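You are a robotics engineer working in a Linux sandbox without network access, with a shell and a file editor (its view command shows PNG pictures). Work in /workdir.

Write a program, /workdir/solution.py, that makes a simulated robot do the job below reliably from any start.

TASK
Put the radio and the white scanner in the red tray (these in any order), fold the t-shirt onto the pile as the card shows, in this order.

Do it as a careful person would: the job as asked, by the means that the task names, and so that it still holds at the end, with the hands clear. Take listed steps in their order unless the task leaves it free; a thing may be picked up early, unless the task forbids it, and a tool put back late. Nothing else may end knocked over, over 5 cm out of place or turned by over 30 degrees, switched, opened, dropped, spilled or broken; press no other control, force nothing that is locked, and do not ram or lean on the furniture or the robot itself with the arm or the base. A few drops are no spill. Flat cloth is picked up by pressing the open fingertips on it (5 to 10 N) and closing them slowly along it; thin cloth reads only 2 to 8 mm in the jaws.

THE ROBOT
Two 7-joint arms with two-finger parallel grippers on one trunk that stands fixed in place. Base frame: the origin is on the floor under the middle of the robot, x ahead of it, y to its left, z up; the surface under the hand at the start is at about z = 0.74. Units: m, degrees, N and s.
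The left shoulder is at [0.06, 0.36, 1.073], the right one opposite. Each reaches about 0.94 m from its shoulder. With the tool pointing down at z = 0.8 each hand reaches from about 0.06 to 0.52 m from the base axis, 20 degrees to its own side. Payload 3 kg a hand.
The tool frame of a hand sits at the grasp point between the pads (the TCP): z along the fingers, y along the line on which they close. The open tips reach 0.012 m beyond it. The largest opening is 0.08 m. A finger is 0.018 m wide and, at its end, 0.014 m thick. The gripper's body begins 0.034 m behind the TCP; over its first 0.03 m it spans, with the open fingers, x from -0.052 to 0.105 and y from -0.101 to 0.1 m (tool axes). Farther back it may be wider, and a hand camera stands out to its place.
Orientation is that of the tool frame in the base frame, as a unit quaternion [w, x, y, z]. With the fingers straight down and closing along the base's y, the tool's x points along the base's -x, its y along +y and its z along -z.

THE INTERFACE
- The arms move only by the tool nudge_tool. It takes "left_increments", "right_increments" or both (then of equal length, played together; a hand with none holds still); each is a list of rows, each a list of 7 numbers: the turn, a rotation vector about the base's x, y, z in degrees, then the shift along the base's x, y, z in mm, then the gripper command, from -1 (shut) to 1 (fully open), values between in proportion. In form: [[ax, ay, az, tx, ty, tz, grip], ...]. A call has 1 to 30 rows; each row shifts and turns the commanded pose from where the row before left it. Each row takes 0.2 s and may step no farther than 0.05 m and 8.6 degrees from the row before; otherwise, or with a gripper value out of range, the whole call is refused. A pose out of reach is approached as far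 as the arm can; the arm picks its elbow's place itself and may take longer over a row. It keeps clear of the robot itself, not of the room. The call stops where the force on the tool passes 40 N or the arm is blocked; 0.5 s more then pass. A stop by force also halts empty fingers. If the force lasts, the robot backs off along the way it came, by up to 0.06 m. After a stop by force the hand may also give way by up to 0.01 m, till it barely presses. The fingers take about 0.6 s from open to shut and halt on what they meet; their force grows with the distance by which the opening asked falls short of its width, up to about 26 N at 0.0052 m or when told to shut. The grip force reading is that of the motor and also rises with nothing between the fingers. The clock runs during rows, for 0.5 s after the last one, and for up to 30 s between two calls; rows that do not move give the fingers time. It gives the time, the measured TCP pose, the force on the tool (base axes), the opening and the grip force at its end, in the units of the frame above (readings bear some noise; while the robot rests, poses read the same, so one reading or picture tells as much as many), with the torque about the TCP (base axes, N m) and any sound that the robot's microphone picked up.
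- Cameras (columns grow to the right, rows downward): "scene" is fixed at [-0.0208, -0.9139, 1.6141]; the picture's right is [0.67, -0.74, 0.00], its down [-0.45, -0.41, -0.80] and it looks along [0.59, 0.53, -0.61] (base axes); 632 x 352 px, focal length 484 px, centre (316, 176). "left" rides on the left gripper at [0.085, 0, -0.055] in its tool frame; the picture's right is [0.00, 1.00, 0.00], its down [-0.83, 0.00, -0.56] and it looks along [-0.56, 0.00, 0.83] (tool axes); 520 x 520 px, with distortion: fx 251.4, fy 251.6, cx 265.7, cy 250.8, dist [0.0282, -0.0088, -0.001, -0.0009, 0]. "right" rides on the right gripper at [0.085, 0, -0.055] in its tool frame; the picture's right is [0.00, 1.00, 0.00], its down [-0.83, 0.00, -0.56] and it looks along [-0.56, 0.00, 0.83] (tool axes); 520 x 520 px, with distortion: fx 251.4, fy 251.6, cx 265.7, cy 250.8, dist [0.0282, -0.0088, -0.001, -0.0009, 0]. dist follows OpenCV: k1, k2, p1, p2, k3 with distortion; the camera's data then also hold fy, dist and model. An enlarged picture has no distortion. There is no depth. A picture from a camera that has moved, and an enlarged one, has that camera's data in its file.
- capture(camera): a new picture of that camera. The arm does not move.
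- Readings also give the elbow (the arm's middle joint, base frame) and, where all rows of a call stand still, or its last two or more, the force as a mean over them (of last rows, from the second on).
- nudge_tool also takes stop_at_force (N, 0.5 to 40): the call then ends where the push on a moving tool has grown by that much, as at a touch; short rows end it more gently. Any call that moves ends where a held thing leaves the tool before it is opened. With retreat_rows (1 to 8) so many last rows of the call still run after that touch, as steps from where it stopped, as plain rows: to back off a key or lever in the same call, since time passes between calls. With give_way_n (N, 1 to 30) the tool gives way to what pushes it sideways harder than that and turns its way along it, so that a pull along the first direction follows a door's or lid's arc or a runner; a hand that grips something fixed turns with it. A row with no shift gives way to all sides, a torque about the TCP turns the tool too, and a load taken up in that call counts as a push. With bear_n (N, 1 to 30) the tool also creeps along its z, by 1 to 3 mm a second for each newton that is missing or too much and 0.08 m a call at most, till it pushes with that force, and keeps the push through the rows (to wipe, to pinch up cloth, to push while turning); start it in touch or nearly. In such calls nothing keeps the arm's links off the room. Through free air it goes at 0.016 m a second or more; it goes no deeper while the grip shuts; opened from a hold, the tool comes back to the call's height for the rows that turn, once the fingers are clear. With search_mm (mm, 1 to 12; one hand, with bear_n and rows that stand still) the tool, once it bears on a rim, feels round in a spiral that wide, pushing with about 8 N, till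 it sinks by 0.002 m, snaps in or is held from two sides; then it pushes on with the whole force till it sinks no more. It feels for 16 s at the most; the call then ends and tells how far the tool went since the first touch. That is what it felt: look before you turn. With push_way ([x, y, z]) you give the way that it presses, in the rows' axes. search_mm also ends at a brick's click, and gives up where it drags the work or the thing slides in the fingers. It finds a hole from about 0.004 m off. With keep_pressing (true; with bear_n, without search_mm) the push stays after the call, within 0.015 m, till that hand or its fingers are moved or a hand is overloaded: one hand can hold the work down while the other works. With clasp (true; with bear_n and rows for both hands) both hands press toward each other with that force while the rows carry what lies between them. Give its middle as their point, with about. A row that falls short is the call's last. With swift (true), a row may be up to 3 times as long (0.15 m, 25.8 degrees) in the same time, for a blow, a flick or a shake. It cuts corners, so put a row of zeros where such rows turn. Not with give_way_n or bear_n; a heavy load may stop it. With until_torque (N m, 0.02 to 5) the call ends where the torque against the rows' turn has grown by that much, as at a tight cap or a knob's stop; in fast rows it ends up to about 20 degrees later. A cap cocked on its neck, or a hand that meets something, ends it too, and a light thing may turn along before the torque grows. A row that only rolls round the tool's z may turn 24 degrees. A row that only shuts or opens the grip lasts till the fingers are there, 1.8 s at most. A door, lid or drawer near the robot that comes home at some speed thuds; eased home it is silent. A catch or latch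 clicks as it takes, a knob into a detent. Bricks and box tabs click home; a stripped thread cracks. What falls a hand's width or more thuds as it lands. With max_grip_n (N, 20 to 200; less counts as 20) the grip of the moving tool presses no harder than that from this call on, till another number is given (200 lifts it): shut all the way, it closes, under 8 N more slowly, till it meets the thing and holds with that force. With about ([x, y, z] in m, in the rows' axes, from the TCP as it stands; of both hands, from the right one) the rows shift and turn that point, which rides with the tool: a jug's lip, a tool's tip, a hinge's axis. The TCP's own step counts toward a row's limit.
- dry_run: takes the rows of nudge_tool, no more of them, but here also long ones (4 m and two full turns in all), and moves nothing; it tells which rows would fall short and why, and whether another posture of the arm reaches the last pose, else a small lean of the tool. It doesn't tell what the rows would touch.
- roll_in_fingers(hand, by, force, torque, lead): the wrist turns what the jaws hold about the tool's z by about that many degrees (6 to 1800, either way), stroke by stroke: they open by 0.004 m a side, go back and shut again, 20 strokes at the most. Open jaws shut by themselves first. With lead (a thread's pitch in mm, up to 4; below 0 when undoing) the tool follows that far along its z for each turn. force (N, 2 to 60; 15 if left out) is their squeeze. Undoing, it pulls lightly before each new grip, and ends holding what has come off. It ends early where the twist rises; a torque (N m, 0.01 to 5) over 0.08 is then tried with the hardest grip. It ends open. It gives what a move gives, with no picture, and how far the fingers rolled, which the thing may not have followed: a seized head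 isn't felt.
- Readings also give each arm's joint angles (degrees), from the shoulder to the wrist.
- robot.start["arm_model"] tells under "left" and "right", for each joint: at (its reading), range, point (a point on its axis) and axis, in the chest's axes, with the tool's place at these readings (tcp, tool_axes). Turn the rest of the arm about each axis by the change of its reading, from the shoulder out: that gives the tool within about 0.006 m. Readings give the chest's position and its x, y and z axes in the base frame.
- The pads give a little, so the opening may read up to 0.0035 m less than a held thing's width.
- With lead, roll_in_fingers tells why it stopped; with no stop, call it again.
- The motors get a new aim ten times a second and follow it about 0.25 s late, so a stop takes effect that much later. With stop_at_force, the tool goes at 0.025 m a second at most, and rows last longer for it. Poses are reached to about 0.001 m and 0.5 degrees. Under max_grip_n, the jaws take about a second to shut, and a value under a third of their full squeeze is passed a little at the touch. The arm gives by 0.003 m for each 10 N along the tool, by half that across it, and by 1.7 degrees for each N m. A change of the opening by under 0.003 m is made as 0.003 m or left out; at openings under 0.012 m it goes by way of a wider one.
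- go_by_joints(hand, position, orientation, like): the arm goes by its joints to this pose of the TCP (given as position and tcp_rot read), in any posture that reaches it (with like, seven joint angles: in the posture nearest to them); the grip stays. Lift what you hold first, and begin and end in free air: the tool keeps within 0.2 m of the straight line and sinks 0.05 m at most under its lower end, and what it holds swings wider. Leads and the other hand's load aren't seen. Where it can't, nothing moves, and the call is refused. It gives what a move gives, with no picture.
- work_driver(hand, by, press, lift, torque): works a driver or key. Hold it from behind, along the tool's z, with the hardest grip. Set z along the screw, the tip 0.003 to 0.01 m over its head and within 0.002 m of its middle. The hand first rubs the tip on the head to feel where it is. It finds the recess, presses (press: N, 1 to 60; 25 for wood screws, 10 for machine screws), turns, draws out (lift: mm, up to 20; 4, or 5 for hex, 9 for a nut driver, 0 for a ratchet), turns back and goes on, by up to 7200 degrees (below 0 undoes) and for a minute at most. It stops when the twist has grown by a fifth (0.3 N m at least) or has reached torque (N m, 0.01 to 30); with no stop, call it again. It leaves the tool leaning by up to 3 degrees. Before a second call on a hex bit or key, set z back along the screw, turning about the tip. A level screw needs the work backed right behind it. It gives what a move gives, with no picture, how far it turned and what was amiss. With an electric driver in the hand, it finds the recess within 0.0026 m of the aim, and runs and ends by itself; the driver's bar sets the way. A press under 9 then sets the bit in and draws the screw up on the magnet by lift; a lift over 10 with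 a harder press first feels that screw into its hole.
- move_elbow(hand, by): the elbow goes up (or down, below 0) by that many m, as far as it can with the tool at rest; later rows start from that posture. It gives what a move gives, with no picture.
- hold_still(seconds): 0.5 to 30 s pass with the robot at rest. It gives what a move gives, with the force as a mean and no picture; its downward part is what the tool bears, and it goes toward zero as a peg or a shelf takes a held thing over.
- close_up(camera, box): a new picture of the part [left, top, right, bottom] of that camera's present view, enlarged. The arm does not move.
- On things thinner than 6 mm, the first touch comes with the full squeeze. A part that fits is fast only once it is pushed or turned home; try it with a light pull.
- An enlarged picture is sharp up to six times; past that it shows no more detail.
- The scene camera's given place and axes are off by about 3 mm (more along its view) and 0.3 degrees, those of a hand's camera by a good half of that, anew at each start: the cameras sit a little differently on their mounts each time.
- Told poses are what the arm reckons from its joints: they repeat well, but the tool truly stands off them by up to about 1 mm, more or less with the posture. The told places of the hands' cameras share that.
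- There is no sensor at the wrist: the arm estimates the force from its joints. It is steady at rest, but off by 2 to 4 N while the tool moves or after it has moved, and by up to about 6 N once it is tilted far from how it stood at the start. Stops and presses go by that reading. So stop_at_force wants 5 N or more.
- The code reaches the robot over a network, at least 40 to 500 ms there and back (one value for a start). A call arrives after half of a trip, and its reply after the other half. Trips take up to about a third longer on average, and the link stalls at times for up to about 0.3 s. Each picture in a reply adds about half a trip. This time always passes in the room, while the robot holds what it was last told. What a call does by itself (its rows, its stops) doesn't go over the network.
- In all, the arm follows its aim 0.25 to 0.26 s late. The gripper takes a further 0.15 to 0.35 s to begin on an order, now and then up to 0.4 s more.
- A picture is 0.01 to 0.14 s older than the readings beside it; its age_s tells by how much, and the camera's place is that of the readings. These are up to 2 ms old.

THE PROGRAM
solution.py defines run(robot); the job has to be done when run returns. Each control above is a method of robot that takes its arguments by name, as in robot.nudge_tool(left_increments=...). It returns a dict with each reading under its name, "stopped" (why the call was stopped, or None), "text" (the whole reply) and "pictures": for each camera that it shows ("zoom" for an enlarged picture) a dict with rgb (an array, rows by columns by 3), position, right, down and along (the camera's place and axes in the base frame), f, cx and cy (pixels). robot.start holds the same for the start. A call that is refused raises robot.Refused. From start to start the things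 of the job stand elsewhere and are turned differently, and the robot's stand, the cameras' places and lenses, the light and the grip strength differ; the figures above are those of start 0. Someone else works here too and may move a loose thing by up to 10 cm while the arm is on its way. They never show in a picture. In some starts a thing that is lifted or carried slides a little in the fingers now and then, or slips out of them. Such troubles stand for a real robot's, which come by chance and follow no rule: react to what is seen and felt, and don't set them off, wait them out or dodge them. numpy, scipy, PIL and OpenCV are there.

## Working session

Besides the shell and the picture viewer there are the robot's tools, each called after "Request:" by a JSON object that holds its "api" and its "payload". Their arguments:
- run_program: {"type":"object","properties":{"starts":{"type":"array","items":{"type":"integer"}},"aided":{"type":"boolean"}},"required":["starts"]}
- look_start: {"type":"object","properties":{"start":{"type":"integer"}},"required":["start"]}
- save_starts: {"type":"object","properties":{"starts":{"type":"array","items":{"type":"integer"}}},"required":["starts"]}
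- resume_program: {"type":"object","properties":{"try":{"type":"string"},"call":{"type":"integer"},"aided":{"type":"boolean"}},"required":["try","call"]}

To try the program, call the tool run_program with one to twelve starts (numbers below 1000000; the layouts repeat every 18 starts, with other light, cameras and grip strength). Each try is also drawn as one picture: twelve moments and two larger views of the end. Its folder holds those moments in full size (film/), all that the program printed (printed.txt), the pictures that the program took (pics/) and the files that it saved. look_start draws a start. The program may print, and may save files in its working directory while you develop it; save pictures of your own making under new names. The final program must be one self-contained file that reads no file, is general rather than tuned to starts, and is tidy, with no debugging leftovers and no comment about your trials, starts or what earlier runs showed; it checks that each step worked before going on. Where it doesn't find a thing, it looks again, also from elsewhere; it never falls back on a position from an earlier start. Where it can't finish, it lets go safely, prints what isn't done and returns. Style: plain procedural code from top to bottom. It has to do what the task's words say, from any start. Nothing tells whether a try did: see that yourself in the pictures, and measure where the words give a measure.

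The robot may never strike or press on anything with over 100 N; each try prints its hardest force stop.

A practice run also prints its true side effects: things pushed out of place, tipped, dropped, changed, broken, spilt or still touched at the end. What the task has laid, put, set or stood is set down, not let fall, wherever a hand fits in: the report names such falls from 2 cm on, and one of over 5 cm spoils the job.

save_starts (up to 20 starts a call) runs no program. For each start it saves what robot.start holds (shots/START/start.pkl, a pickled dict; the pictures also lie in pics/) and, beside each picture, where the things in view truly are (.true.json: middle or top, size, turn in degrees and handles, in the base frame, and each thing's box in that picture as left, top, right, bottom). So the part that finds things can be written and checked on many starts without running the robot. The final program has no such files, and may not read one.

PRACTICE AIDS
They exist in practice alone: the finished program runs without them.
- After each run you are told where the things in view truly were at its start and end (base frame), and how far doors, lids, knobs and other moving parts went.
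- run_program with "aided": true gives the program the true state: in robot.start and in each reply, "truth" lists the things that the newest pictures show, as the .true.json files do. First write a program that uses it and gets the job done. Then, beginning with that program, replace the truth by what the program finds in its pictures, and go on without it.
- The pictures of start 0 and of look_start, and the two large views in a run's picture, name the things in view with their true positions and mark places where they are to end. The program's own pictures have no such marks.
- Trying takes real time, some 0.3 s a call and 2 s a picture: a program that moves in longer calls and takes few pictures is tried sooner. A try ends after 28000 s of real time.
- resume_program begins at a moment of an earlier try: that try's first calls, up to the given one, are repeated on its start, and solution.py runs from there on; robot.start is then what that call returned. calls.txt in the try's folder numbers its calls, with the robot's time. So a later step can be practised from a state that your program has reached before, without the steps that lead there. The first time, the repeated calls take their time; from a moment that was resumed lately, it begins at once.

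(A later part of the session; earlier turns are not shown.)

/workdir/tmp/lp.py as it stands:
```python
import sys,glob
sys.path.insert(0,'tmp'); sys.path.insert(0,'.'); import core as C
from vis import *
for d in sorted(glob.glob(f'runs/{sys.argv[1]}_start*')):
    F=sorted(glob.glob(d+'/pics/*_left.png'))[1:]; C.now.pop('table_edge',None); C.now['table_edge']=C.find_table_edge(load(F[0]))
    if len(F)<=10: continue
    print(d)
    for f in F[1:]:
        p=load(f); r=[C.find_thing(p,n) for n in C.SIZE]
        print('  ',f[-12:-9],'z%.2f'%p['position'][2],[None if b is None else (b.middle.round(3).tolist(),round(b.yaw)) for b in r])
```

```bash
cd /workdir; python3 tmp/lp.py 061 | cut -c1-250 | head -80; cmp solution.py tmp/final_v6.py && echo same; wc solution.py
```

```text
runs/061_start3011
   006 z1.35 [([0.476, 0.065], -87), ([0.67, 0.103], 18)]
   008 z0.95 [([0.476, 0.07], -90), None]
   010 z0.88 [([0.475, 0.071], -90), None]
   022 z1.35 [([0.458, 0.267], -87), ([0.669, 0.103], 18)]
   024 z1.35 [([0.458, 0.268], -90), ([0.67, 0.103], 18)]
   026 z0.95 [None, ([0.671, 0.106], 18)]
   029 z0.88 [None, ([0.671, 0.106], 18)]
   039 z1.35 [([0.457, 0.268], -87), ([0.633, 0.113], -20)]
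   042 z0.95 [None, ([0.634, 0.114], -21)]
   044 z0.88 [None, ([0.634, 0.114], -20)]
   056 z1.35 [([0.458, 0.268], -90), ([0.57, 0.271], -90)]
   058 z1.35 [([0.458, 0.268], -90), ([0.57, 0.271], -90)]
runs/061_start3016
   006 z1.35 [([0.437, 0.107], 63), ([0.589, 0.207], 76)]
   008 z0.95 [([0.437, 0.105], 63), None]
   011 z0.88 [([0.437, 0.107], 63), None]
   023 z1.35 [([0.462, 0.375], -90), ([0.589, 0.207], 76)]
   025 z1.35 [([0.463, 0.375], -88), ([0.589, 0.207], 76)]
   028 z0.95 [None, ([0.589, 0.202], 77)]
   030 z0.88 [None, ([0.589, 0.2], 76)]
   039 z1.36 [([0.462, 0.378], -90), ([0.551, 0.17], 75)]
   042 z0.95 [None, ([0.552, 0.166], 75)]
   044 z0.88 [None, ([0.55, 0.164], 76)]
   056 z1.35 [([0.462, 0.379], -90), ([0.574, 0.377], -90)]
   058 z1.35 [([0.462, 0.379], -90), ([0.574, 0.377], -90)]
same
  906  5450 42301 solution.py
```

View /workdir/tmp/fin.png

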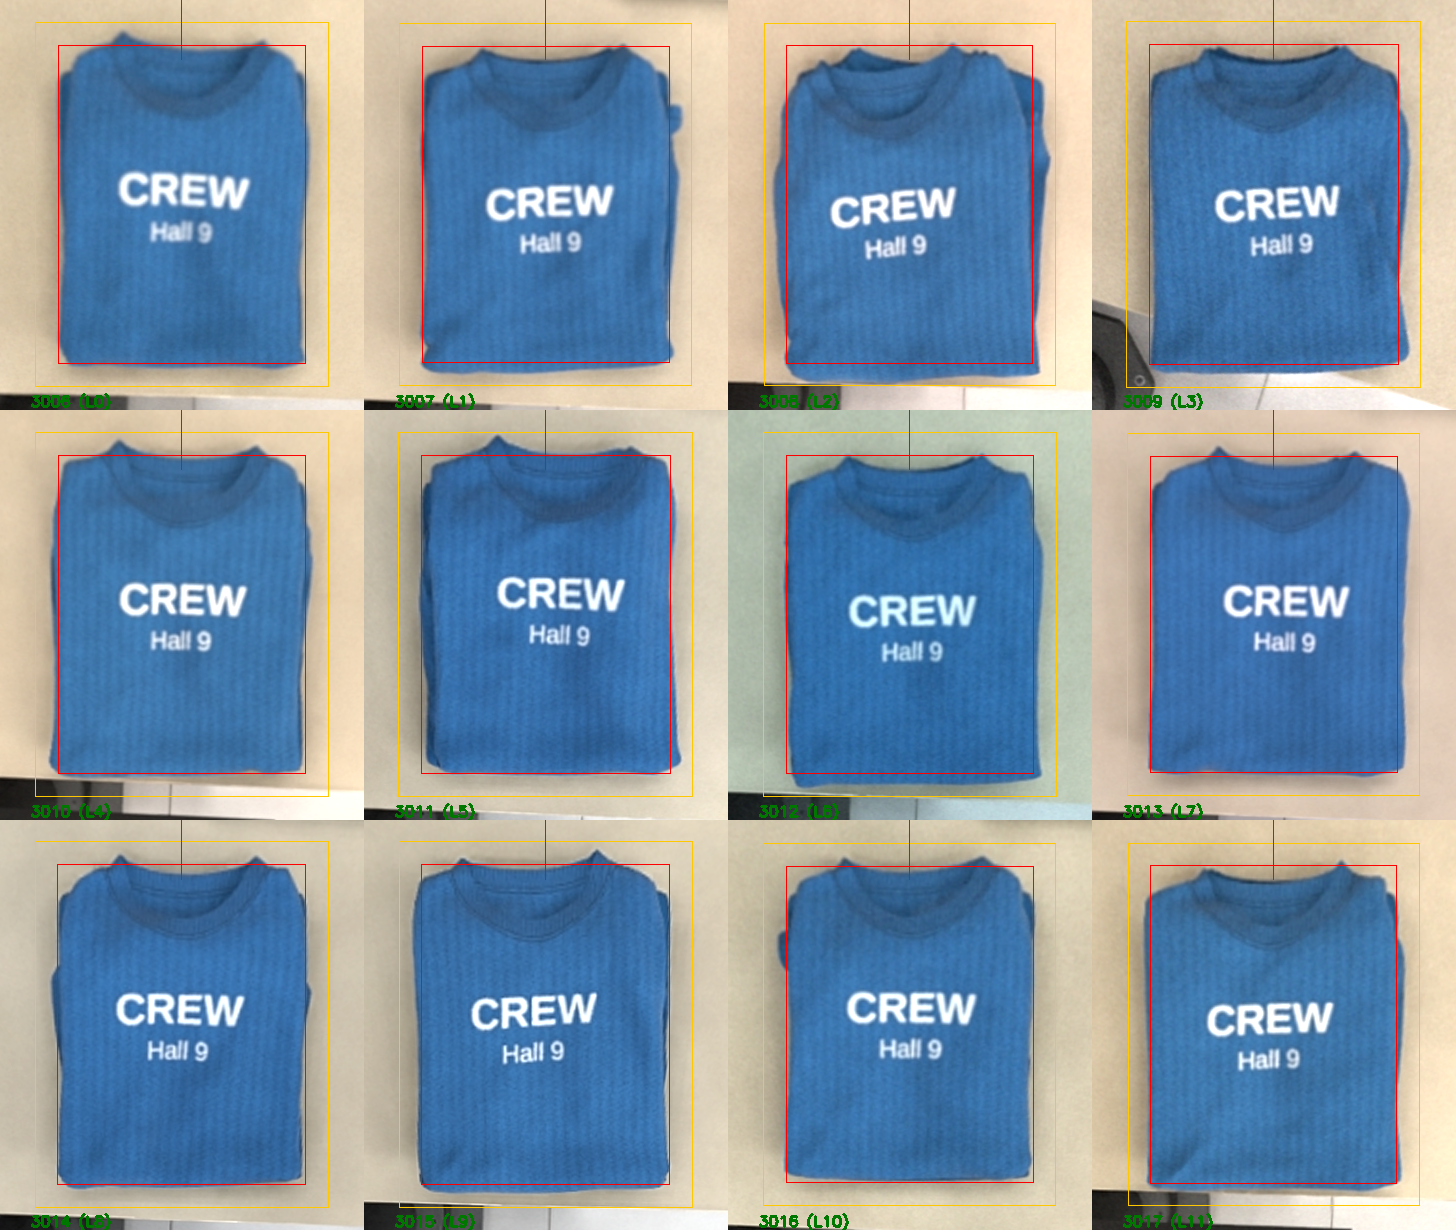

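```bash
cd /workdir; ls runs/061_start3012; grep -n -i "stop" runs/061_start3012/calls.txt | cut -c1-220 | head -30; cat runs/061_start3012/printed.txt | head; python3 allst.py 061 | cut -c1-220; python3 tmp/q.py 061 | cut -c1-200
```

```text
calls.txt
film
film.png
pics
printed.txt
solution.py
061_start3006 L0  e 0.270 text u,w,ang [15.9, -1.6, -2.0] tucks 0 strip 0.669 x 0.275 packet 0.335 x 0.279 pile yaw 1 x 0.50
061_start3007 L1  e 0.269 text u,w,ang [6.8, -3.8, -0.0] tucks 0 strip 0.653 x 0.279 packet 0.329 x 0.279 pile yaw 2 x 0.51
061_start3008 L2  e 0.220 text u,w,ang [5.5, 18.4, -0.0] tucks 1 strip 0.667 x 0.283 packet 0.348 x 0.289 pile yaw 2 x 0.43
061_start3009 L3  e 0.419 text u,w,ang [6.1, -3.1, -0.0] tucks 0 strip 0.675 x 0.285 packet 0.342 x 0.279 pile yaw 17 x 0.59
061_start3010 L4  e 0.223 text u,w,ang [16.7, -0.4, -0.7] tucks 0 strip 0.660 x 0.276 packet 0.342 x 0.284 pile yaw 2 x 0.42
061_start3011 L5  e 0.268 text u,w,ang [23.2, -15.9, -1.4] tucks 2 strip 0.681 x 0.275 packet 0.366 x 0.288 pile yaw 2 x 0.50
061_start3012 L6  e 0.215 text u,w,ang [6.1, -2.5, -0.0] tucks 0 strip 0.670 x 0.281 packet 0.343 x 0.284 pile yaw 2 x 0.43
061_start3013 L7  e 0.273 text u,w,ang [15.2, -13.5, -0.0] tucks 0 strip 0.657 x 0.281 packet 0.333 x 0.284 pile yaw 2 x 0.51
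061_start3014 L8  e 0.271 text u,w,ang [16.7, 2.2, -0.8] tucks 0 strip 0.677 x 0.273 packet 0.343 x 0.273 pile yaw 2 x 0.50
061_start3015 L9  e 0.217 text u,w,ang [14.6, 12.9, 2.9] tucks 0 strip 0.659 x 0.283 packet 0.361 x 0.287 pile yaw 1 x 0.43
061_start3016 L10 e 0.271 text u,w,ang [18.5, -1.1, -0.6] tucks 0 strip 0.669 x 0.269 packet 0.334 x 0.276 pile yaw 2 x 0.52
061_start3017 L11 e 0.220 text u,w,ang [8.1, 4.7, -0.0] tucks 0 strip 0.674 x 0.278 packet 0.331 x 0.283 pile yaw 2 x 0.42
3009 bare    1   1  0.0 | shirt    2   -4  3.4 | g99 23.5 g90 14.1
3007 bare    1   0 -0.1 | shirt    3   -4  3.0 | g99 22.2 g90 12.8
3015 bare    0   0  0.1 | shirt   15   13  3.8 | g99 21.7 g90 13.5
3008 bare    1   0 -0.3 | shirt    0   27  8.6 | g99 20.7 g90 11.9
3011 bare    1  -1 -0.1 | shirt   23  -17 -1.1 | g99 20.6 g90 14.0
3017 bare    1  -0 -0.3 | shirt    7    4  2.2 | g99 20.1 g90 13.2
3016 bare    1   0 -0.0 | shirt   18   -3 -0.3 | g99 18.4 g90 13.0
3014 bare    0   0 -0.2 | shirt   17    2 -0.8 | g99 18.1 g90 12.4
3006 bare    1   0 -0.1 | shirt   16   -2 -2.1 | g99 17.3 g90 11.5
3013 bare    1   0 -0.5 | shirt   15  -14 -0.2 | g99 17.1 g90 11.4
3012 bare    1   0 -0.2 | shirt    5   -3  0.8 | g99 16.8 g90 11.2
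3010 bare    1   0 -0.1 | shirt   17   -1 -0.7 | g99 14.8 g90 10.5
[ 0.9  0.1 -0.1 11.6 -0.2  1.4 19.3 12.4] [ 0.4  0.3  0.2  7.4 11.1  2.9  2.5  1.1]
```

```bash
cd /workdir; sed -n 1,470p solution.py
```

```text
"""Put the radio and the scanner in the red tray, then fold the t-shirt onto its pile.

The shirt is spread face down across the table, its sides are folded in and its hem
is folded up. Turning it over takes both hands and the left one cannot reach the
pile, so the pile is slid nearer for that step and then slid back to its place.

Lengths are in metres and angles in degrees, in the base frame.
"""

from collections import namedtuple

import cv2
import numpy as np
from scipy.spatial.transform import Rotation
from scipy.stats import theilslopes

TABLE = 0.74
TABLE_DEPTH = 0.7
TABLE_COLOUR = np.float32([152, 141, 124])
TRAY_RIM = TABLE + 0.03
PILE_TOP = TABLE + 0.039
HANDS = ("left", "right")
SHOULDER = {"left": np.array([0.06, 0.36]), "right": np.array([0.06, -0.36])}
ASIDE = {"left": np.array([0.45, 0.45]), "right": np.array([0.5, -0.5])}
EASY_POSTURE = [0, 0, 0, 100, 0, 60, 0]
OPEN = 0.08

# Length, width and height of the two loose things.
SIZE = {"radio": (0.099, 0.048, 0.026), "scanner": (0.076, 0.042, 0.022)}

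# The shirt is held by a hem corner and by the sleeve on the same side. These are the
# distances of the two holds from its middle line, and from each other along it.
HEM_HOLD_OUT = 0.223
SLEEVE_HOLD_OUT = 0.275
HOLDS_APART = 0.55
BODY_WIDTH = 0.48
SHIRT_LENGTH = 0.675

# The folded sides give a little at the hem when the shirt is turned over, so each is
# folded in by this much more there.
TAPER = 0.007

# Both hands can work on a folded shirt that ends within these limits.
FOLD_MAX_X = 0.722
FOLD_MAX_Y = 0.14

# Pictures are resampled onto this grid, as if taken from straight above.
CELL = 0.002
GRID = np.stack(np.meshgrid(np.arange(0.1, 1.15, CELL), np.arange(-1.1, 0.75, CELL),
                            indexing="ij"), -1)

Box = namedtuple("Box", "middle yaw length width")
Line = namedtuple("Line", "outward offset")
Corner = namedtuple("Corner", "tip ahead behind")
Pose = namedtuple("Pose", "at turn opening", defaults=(None, None, None))  # None: as it was

now = {}  # the robot, its readings, the opening asked of each hand and the table's front edge


class Failed(Exception):
    """A step did not work and cannot be tried again."""


# ---------------------------------------------------------------- geometry

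def heading(angle):
    return np.array([np.cos(np.radians(angle)), np.sin(np.radians(angle))])


def bearing(vector):
    return np.degrees(np.arctan2(vector[1], vector[0]))


def length(vector):
    return float(np.linalg.norm(vector))


def nearest_turn(angle, wanted, period=180):
    """The angle, give or take whole periods, that is nearest to the wanted one."""
    return wanted + (angle - wanted + period / 2) % period - period / 2


def meet(first, second, first_inset=0.0, second_inset=0.0):
    """The point that lies so far inside each of two edges."""
    return np.linalg.solve([heading(first.outward), heading(second.outward)],
                           [first.offset - first_inset, second.offset - second_inset])


def contains(box, points, margin=0.0):
    offset = points - box.middle
    return ((np.abs(offset @ heading(box.yaw)) < box.length / 2 + margin)
            & (np.abs(offset @ heading(box.yaw + 90)) < box.width / 2 + margin))


# ---------------------------------------------------------------- seeing

def washed_out(picture):
    """Whether the picture is so bright that pale things are lost against the table."""
    middle = np.asarray(picture["rgb"])[130:290, 130:390]
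    return np.median(middle.max(-1)) > 240


def top_view(picture, z):
    """A hand camera's picture on the grid at height z, and which cells it shows.

    Its colours are balanced so that the table always looks the same."""
    rays = np.dstack([GRID, np.full(GRID.shape[:2], z)]) - picture["position"]
    depth = np.maximum(rays @ picture["along"], 1e-3)
    x, y = rays @ picture["right"] / depth, rays @ picture["down"] / depth
    k1, k2, p1, p2, k3 = picture["dist"]
    r2 = np.minimum(x * x + y * y, 2.5)
    gain = 1 + k1 * r2 + k2 * r2 ** 2 + k3 * r2 ** 3
    x, y = (x * gain + 2 * p1 * x * y + p2 * (r2 + 2 * x * x),
            y * gain + 2 * p2 * x * y + p1 * (r2 + 2 * y * y))
    column = (picture["f"] * x + picture["cx"]).astype(np.float32)
    row = (picture["fy"] * y + picture["cy"]).astype(np.float32)
    rgb = np.array(picture["rgb"], np.float32)
    if washed_out(picture):  # blue then shows only as a slight lack of red, so that is deepened
        rgb[(rgb[..., 2] > 245) & (rgb[..., 2] - rgb[..., 0] > 20), 0] *= 0.2
    view = cv2.remap(rgb, column, row, cv2.INTER_LINEAR, borderMode=cv2.BORDER_REPLICATE)
    clear_of_fingers = (y < 0.21) | ((np.abs(x) < 0.25) & (y < 0.65))
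    shown = (column > 0) & (column < rgb.shape[1] - 1) & (row > 0) & clear_of_fingers
    view = cv2.GaussianBlur(view, (0, 0), 0.8)
    inward = GRID[..., 0] - now.get("table_edge", 0.4)
    table = shown & (inward > 0) & (inward < 0.55) & (np.abs(excess(view, 2, 0) + 0.05) < 0.25)
    return view * TABLE_COLOUR / np.median(view[table], axis=0) if table.any() else view, shown


def excess(view, channel, other):
    return (view[..., channel] - view[..., other]) / (view[..., channel] + view[..., other] + 10)


def is_blue(view):
    return excess(view, 2, 0) > 0.17


def is_red(view):
    return (excess(view, 0, 1) > 0.3) & (excess(view, 1, 2) < 0.2)


def patches(mask, least_area, smooth=3):
    """The connected parts of a mask, without specks, thin spurs and holes."""
    outlines = cv2.findContours(mask.astype(np.uint8), cv2.RETR_EXTERNAL, cv2.CHAIN_APPROX_NONE)[0]
    filled = cv2.drawContours(np.zeros(mask.shape, np.uint8), outlines, -1, 1, cv2.FILLED)
    filled = cv2.morphologyEx(filled, cv2.MORPH_OPEN, np.ones((smooth, smooth), np.uint8))
    count, labels, stats, _ = cv2.connectedComponentsWithStats(filled)
    return [labels == i for i in range(1, count)
            if stats[i, cv2.CC_STAT_AREA] * CELL ** 2 > least_area]


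def seen_whole(patch, shown):
    return not (cv2.dilate(patch.astype(np.uint8), np.ones((5, 5), np.uint8)) & ~shown).any()


def box_around(patch):
    middle, (a, b), angle = cv2.minAreaRect(GRID[patch].astype(np.float32))
    yaw = nearest_turn(angle if a > b else angle + 90, 0)
    return Box(np.array(middle), yaw, max(a, b) + CELL / 2, min(a, b) + CELL / 2)


def outline_side(points, outward):
    """The outermost points on one side, as distances across and along that direction."""
    across = np.floor(points @ heading(outward + 90) / (2 * CELL)).astype(int)
    bins, which = np.unique(across, return_inverse=True)
    outermost = np.full(len(bins), -np.inf)
    np.maximum.at(outermost, which, points @ heading(outward))
    return (bins + 0.5) * 2 * CELL, outermost + CELL / 2


def edge(points, outward, skip=0.15):
    """The straight line through one side of a patch, skipping that share at each end."""
    across, out = outline_side(points, outward)
    keep = slice(int(len(out) * skip), int(len(out) * (1 - skip)))
    across, out = across[keep], out[keep]
    slope = theilslopes(out, across)[0]
    miss = np.abs(out - slope * across - np.median(out - slope * across))
    good = miss < max(0.004, 1.5 * np.median(miss))
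    slope, offset = np.polyfit(across[good], out[good], 1)
    return Line(outward - np.degrees(np.arctan(slope)), offset / np.hypot(1, slope))


def end_part(points, outward, depth):
    out = points @ heading(outward)
    return points[out > out.max() - depth]


def corner(patch, outward):
    """The outermost corner of a patch and the directions of its two sides, or None.

    The side called ahead is the one that follows the corner anticlockwise."""
    cells = max(cv2.findContours(patch.astype(np.uint8), cv2.RETR_EXTERNAL,
                                 cv2.CHAIN_APPROX_NONE)[0], key=len)[:, 0]
    outline = GRID[cells[:, 1], cells[:, 0]]
    outline = np.roll(outline, -np.argmax(outline @ heading(outward)), axis=0)
    sides = []
    for run_of_cells in (outline[1:60], outline[:-60:-1]):
        reach = np.linalg.norm(run_of_cells - outline[0], axis=1)
        points = run_of_cells[(reach > 0.015) & (reach < 0.09)]
        middle = points.mean(0)
        _, spread, axes = np.linalg.svd(points - middle, full_matrices=False)
        if spread[1] > 0.2 * spread[0]:
            return None
        sides.append((middle, axes[0] * np.sign(axes[0] @ (middle - outline[0]))))
    (start, ahead), (other_start, behind) = sides
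    if abs(ahead @ behind) > 0.6:
        return None
    tip = start + ahead * np.linalg.solve(np.array([ahead, -behind]).T, other_start - start)[0]
    return Corner(tip, ahead, behind)


def find_table_edge(picture):
    """The x of the table's front edge: the farthest step in colour across the near view."""
    view, shown = top_view(picture, TABLE)
    near_colour = cv2.dilate((is_blue(view) | is_red(view)).astype(np.uint8), np.ones((11, 11)))
    plain = shown & (near_colour == 0)
    change = np.abs(view[6:] - view[:-6]).sum(-1)
    strength = np.array([np.median(row[both]) if both.sum() > 120 else 0
                         for row, both in zip(change, plain[6:] & plain[:-6])])
    x = GRID[3:-3, 0, 0]
    steps = x[(strength > 18) & (x < 0.55)]
    if not len(steps):
        return None
    peak = np.abs(x - steps.max() + 0.006) < 0.011
    return np.average(x[peak], weights=strength[peak])


def find_tray(picture):
    view, shown = top_view(picture, TABLE + 0.025)
    for patch in patches(is_red(view) & shown, 0.02):
        box = box_around(patch)
        if seen_whole(patch, shown) and box.length < 0.32:
            return box
    return None


def find_thing(picture, name):
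    """The radio is a dark block with a green display, the scanner a white one with a yellow key.

    Tipped over, it hides its label; it is then known from high above by its shade and size."""
    long, wide, high = SIZE[name]
    view, shown = top_view(picture, TABLE + 0.55 * high)
    on_table = np.abs(GRID[..., 0] - now["table_edge"] - TABLE_DEPTH / 2) < TABLE_DEPTH / 2 - 0.015
    plain = shown & on_table & ~is_blue(view) & ~is_red(view)
    value = view[..., 0 if name == "radio" else 2]
    total, weight = (cv2.blur(np.float32(v), (151, 151)) for v in (value * plain, plain))
    ground = np.where(plain, value, total / np.maximum(weight, 1e-3))
    light = value / np.maximum(cv2.medianBlur(ground.clip(0, 255).astype(np.uint8), 91), 1)
    yellow = plain & (excess(view, 1, 2) > 0.25)
    green = plain & (excess(view, 1, 0) > 0.018) & (light > 0.4)
    if name == "radio":
        label, bodies = green, [(light < level) & ~yellow for level in (0.45, 0.55, 0.65)]
    else:
        label, bodies = yellow, [light > level for level in (1.3, 1.15, 1.05)]
    best, least = None, 0.04
    for body in bodies:
        mask = cv2.morphologyEx(np.uint8((body | label) & plain), cv2.MORPH_CLOSE, np.ones((3, 3)))
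        for patch in patches(mask, 0.7 * long * high):
            box = box_around(patch)
            misfit = abs(box.length - long) + abs(box.width - wide)
            if not 0.03 < label[patch].mean() < 0.5:
                if picture["position"][2] < 1.1 or bodies[0][patch].mean() < 0.6:
                    continue
                misfit = 0.02 + abs(box.length - long) + max(0, box.width - wide, high - box.width)
            if misfit < least and seen_whole(patch, shown):
                best, least = box, misfit
    return best


def find_pile(picture, right_of=np.inf):
    """The rightmost blue rectangle; its length reaches from the fold to the collar's tips."""
    view, shown = top_view(picture, PILE_TOP - 0.007)
    found = patches(is_blue(view) & shown & (GRID[..., 1] < right_of), 0.06)
    for patch in sorted(found, key=lambda p: GRID[p][:, 1].mean()):
        points, box = GRID[patch], box_around(patch)
        if not seen_whole(patch, shown) or len(points) * CELL ** 2 < 0.8 * box.length * box.width:
            continue
        yaw = np.mean([edge(points, box.yaw + side).outward - side for side in (90, 180, 270)])
        left, near, right = (edge(points, yaw + side) for side in (90, 180, 270))
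        long = (points @ heading(yaw)).max() - meet(near, left) @ heading(yaw)
        ends = meet(near, left, long / 2), meet(near, right, long / 2)
        return Box(np.mean(ends, 0), yaw, long, length(ends[0] - ends[1]))
    return None


def find_shirt(picture, pile, z=TABLE + 0.003):
    """The largest blue patch beside the pile, if all of it is in view."""
    view, shown = top_view(picture, z)
    beside = (GRID - pile.middle) @ heading(pile.yaw + 90) > pile.width / 2 + 0.012
    found = patches(is_blue(view) & shown & beside, 0.06)
    patch = max(found, key=np.sum) if found else None
    return patch if found and seen_whole(patch, shown) else None


def find_on_pile(picture, pile):
    """The outline of the pile with the shirt on top of it."""
    view, shown = top_view(picture, PILE_TOP + 0.008)
    for patch in patches(is_blue(view) & shown, 0.06):
        if seen_whole(patch, shown) and contains(pile, GRID[patch].mean(0)):
            return patch
    return None


# ---------------------------------------------------------------- moving

def position(hand):
    return np.array(now["readings"][hand + "_position"])


def rotation(hand):
    return Rotation.from_quat(np.roll(now["readings"][hand + "_tcp_rot"], -1))


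def holds_cloth(hand, thickness=0.0008):
    return thickness < now["readings"][hand + "_opening"] < 0.025


def facing(yaw=0, lean=0, toward=0):
    """Fingers down and turned by yaw, with their tips leaning toward a direction."""
    tilt = Rotation.from_rotvec(np.append(heading(toward - 90), 0) * np.radians(lean))
    return tilt * Rotation.from_euler("z", yaw, degrees=True) * Rotation.from_quat([0, 1, 0, 0])


def to(xy, z, turn=None, opening=None):
    return Pose(np.array([xy[0], xy[1], z]), turn, opening)


def by(hand, xy, z, turn=None, opening=None):
    return Pose(position(hand) + [xy[0], xy[1], z], turn, opening)


def blend(first, second, share):
    return Rotation.from_rotvec((second * first.inv()).as_rotvec() * share) * first


def present_pose(hand):
    return Pose(position(hand), rotation(hand), now["opening"][hand])


def poses_between(start, goal, stride):
    """The rows of a straight move; each is a dict with a pose for every hand."""
    count = max(max(length(goal[h].at - start[h].at) / stride,
                    np.degrees((goal[h].turn * start[h].turn.inv()).magnitude()) / 8) for h in goal)
    return [{h: Pose(start[h].at + (goal[h].at - start[h].at) * share,
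                     blend(start[h].turn, goal[h].turn, share),
                     start[h].opening + (goal[h].opening - start[h].opening) * share) for h in goal}
            for share in np.linspace(0, 1, max(int(np.ceil(count)), 1) + 1)[1:]]


def play(rows, **options):
    for hand in rows[0]:
        poses = [present_pose(hand)] + [row[hand] for row in rows]
        options[hand + "_increments"] = [
            [*(b.turn * a.turn.inv()).as_rotvec(degrees=True).tolist(),
             *(1000 * (b.at - a.at)).tolist(), float(np.clip(2 * b.opening / OPEN - 1, -1, 1))]
            for a, b in zip(poses, poses[1:])]
        now["opening"][hand] = poses[-1].opening
    now["readings"] = now["robot"].nudge_tool(**options)


def move(left=None, right=None, stride=0.045, **options):
    """Take the hands through their waypoints together, passing over any that is out of reach.

    Tells whether they got to the last one without being stopped."""
    paths = {hand: path for hand, path in (("left", left), ("right", right)) if path}
    goals = [{hand: present_pose(hand) for hand in paths}]
    for waypoints in zip(*paths.values()):
        goals.append({hand: Pose(*(old if new is None else new
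                                   for old, new in zip(goals[-1][hand], waypoint)))
                      for hand, waypoint in zip(paths, waypoints)})
    goals, arrived = goals[1:], False
    while goals:
        rows, goal_of_row = [{hand: present_pose(hand) for hand in paths}], []
        for number, goal in enumerate(goals):
            leg = poses_between(rows[-1], goal, stride)
            if number and len(goal_of_row) + len(leg) > 30:
                break
            rows += leg
            goal_of_row += [number] * len(leg)
        play(rows[1:], **options)
        if now["readings"]["stopped"]:
            return False
        misses = [max(length(position(hand) - row[hand].at) for hand in row) for row in rows[1:]]
        arrived = misses[-1] < 0.009
        goals = goals[goal_of_row[-1 if arrived else np.argmin(misses)] + 1:]
    return arrived


def set_fingers(hands, opening):
    """Open or shut the fingers where they are, going on if a call is cut short."""
    for _ in range(3):
        if move(**{hand: [Pose(opening=opening)] for hand in hands}):
            break


def go(hand, pose):
    """Through free air to a pose, ending in a posture that leaves all joints room."""
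    try:
        now["readings"] = now["robot"].go_by_joints(
            hand=hand, position=pose.at.tolist(), like=EASY_POSTURE,
            orientation=np.roll(pose.turn.as_quat(), 1).tolist())
    except now["robot"].Refused:
        move(**{hand: [pose]})


def capture(hand):
    return now["robot"].capture(camera=hand)["pictures"][hand]


def step_aside(hand):
    if length(position(hand)[:2] - ASIDE[hand]) > 0.02:
        go(hand, to(ASIDE[hand], 1.15, facing()))


def look(hand, target):
    """A picture from high above with the target near its middle, the other hand out of view."""
    step_aside("left" if hand == "right" else "right")
    wanted = np.add(target, [0.04, 0])
    out = wanted - SHOULDER[hand]
    at = SHOULDER[hand] + out * min(1, 0.58 / length(out))
    go(hand, to(at, 1.28, facing(0, 15 - bearing([0.6, wanted[0] - at[0]]), 180)))
    return capture(hand)


def search(target, find, what, cameras=("right",)):
    """Look at the target, then from other places and with the next camera, till it is found."""
    for hand in cameras:
        for shift in ([0, 0], [0.07, -0.07], [-0.07, 0.07], [0.12, 0.12], [-0.05, -0.15]):
            picture = look(hand, np.add(target, shift))
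            if washed_out(picture) and hand != cameras[-1]:
                break
            found = find(picture)
            if found is not None:
                return found
    raise Failed(f"I cannot find {what}")


def pinch(z, opening, thickness=0.0015, **holds):
    """Press the open fingertips on the cloth and close them along it, each hand at its hold.

    A hand that is stopped, or catches less than that thickness, tries again a little deeper."""
    hands = list(holds)
    for deeper in (0, 0.001, 0.002):
        if deeper:
            set_fingers(holds, opening)
            move(**{hand: [by(hand, [0, 0], 0.03)] for hand in holds})
        if not move(**{hand: [to(xy, z + 0.05, turn, opening), to(xy, z + 0.007)]
                       for hand, (xy, turn) in holds.items()}):
            continue
        move(stride=0.004, **{hand: [to(xy, z - deeper)] for hand, (xy, _) in holds.items()})
        set_fingers(holds, 0)
        holds = {hand: hold for hand, hold in holds.items() if not holds_cloth(hand, thickness)}
        if not holds:
            break
    return all(holds_cloth(hand) for hand in hands)


def release(away, opening=0.03, rise=0.005, hands=HANDS):
    """Open the fingers, draw them off the cloth's edge and lift them clear."""
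    set_fingers(hands, opening)
    move(stride=0.03, **{hand: [by(hand, away, rise), by(hand, away, 0.06),
                                by(hand, away + SHOULDER[hand] / 8, 0.13, opening=OPEN)]
                         for hand in hands})


def let_go():
    """Lower whatever the hands hold onto what is under it, open them and lift them."""
    for hand in HANDS:
        if now["opening"][hand] == 0:
            upright = facing(bearing(rotation(hand).apply([0, 1, 0])) - 90)
            move(stop_at_force=8, **{hand: [Pose(turn=upright), to(position(hand), TABLE + 0.025)]})
```

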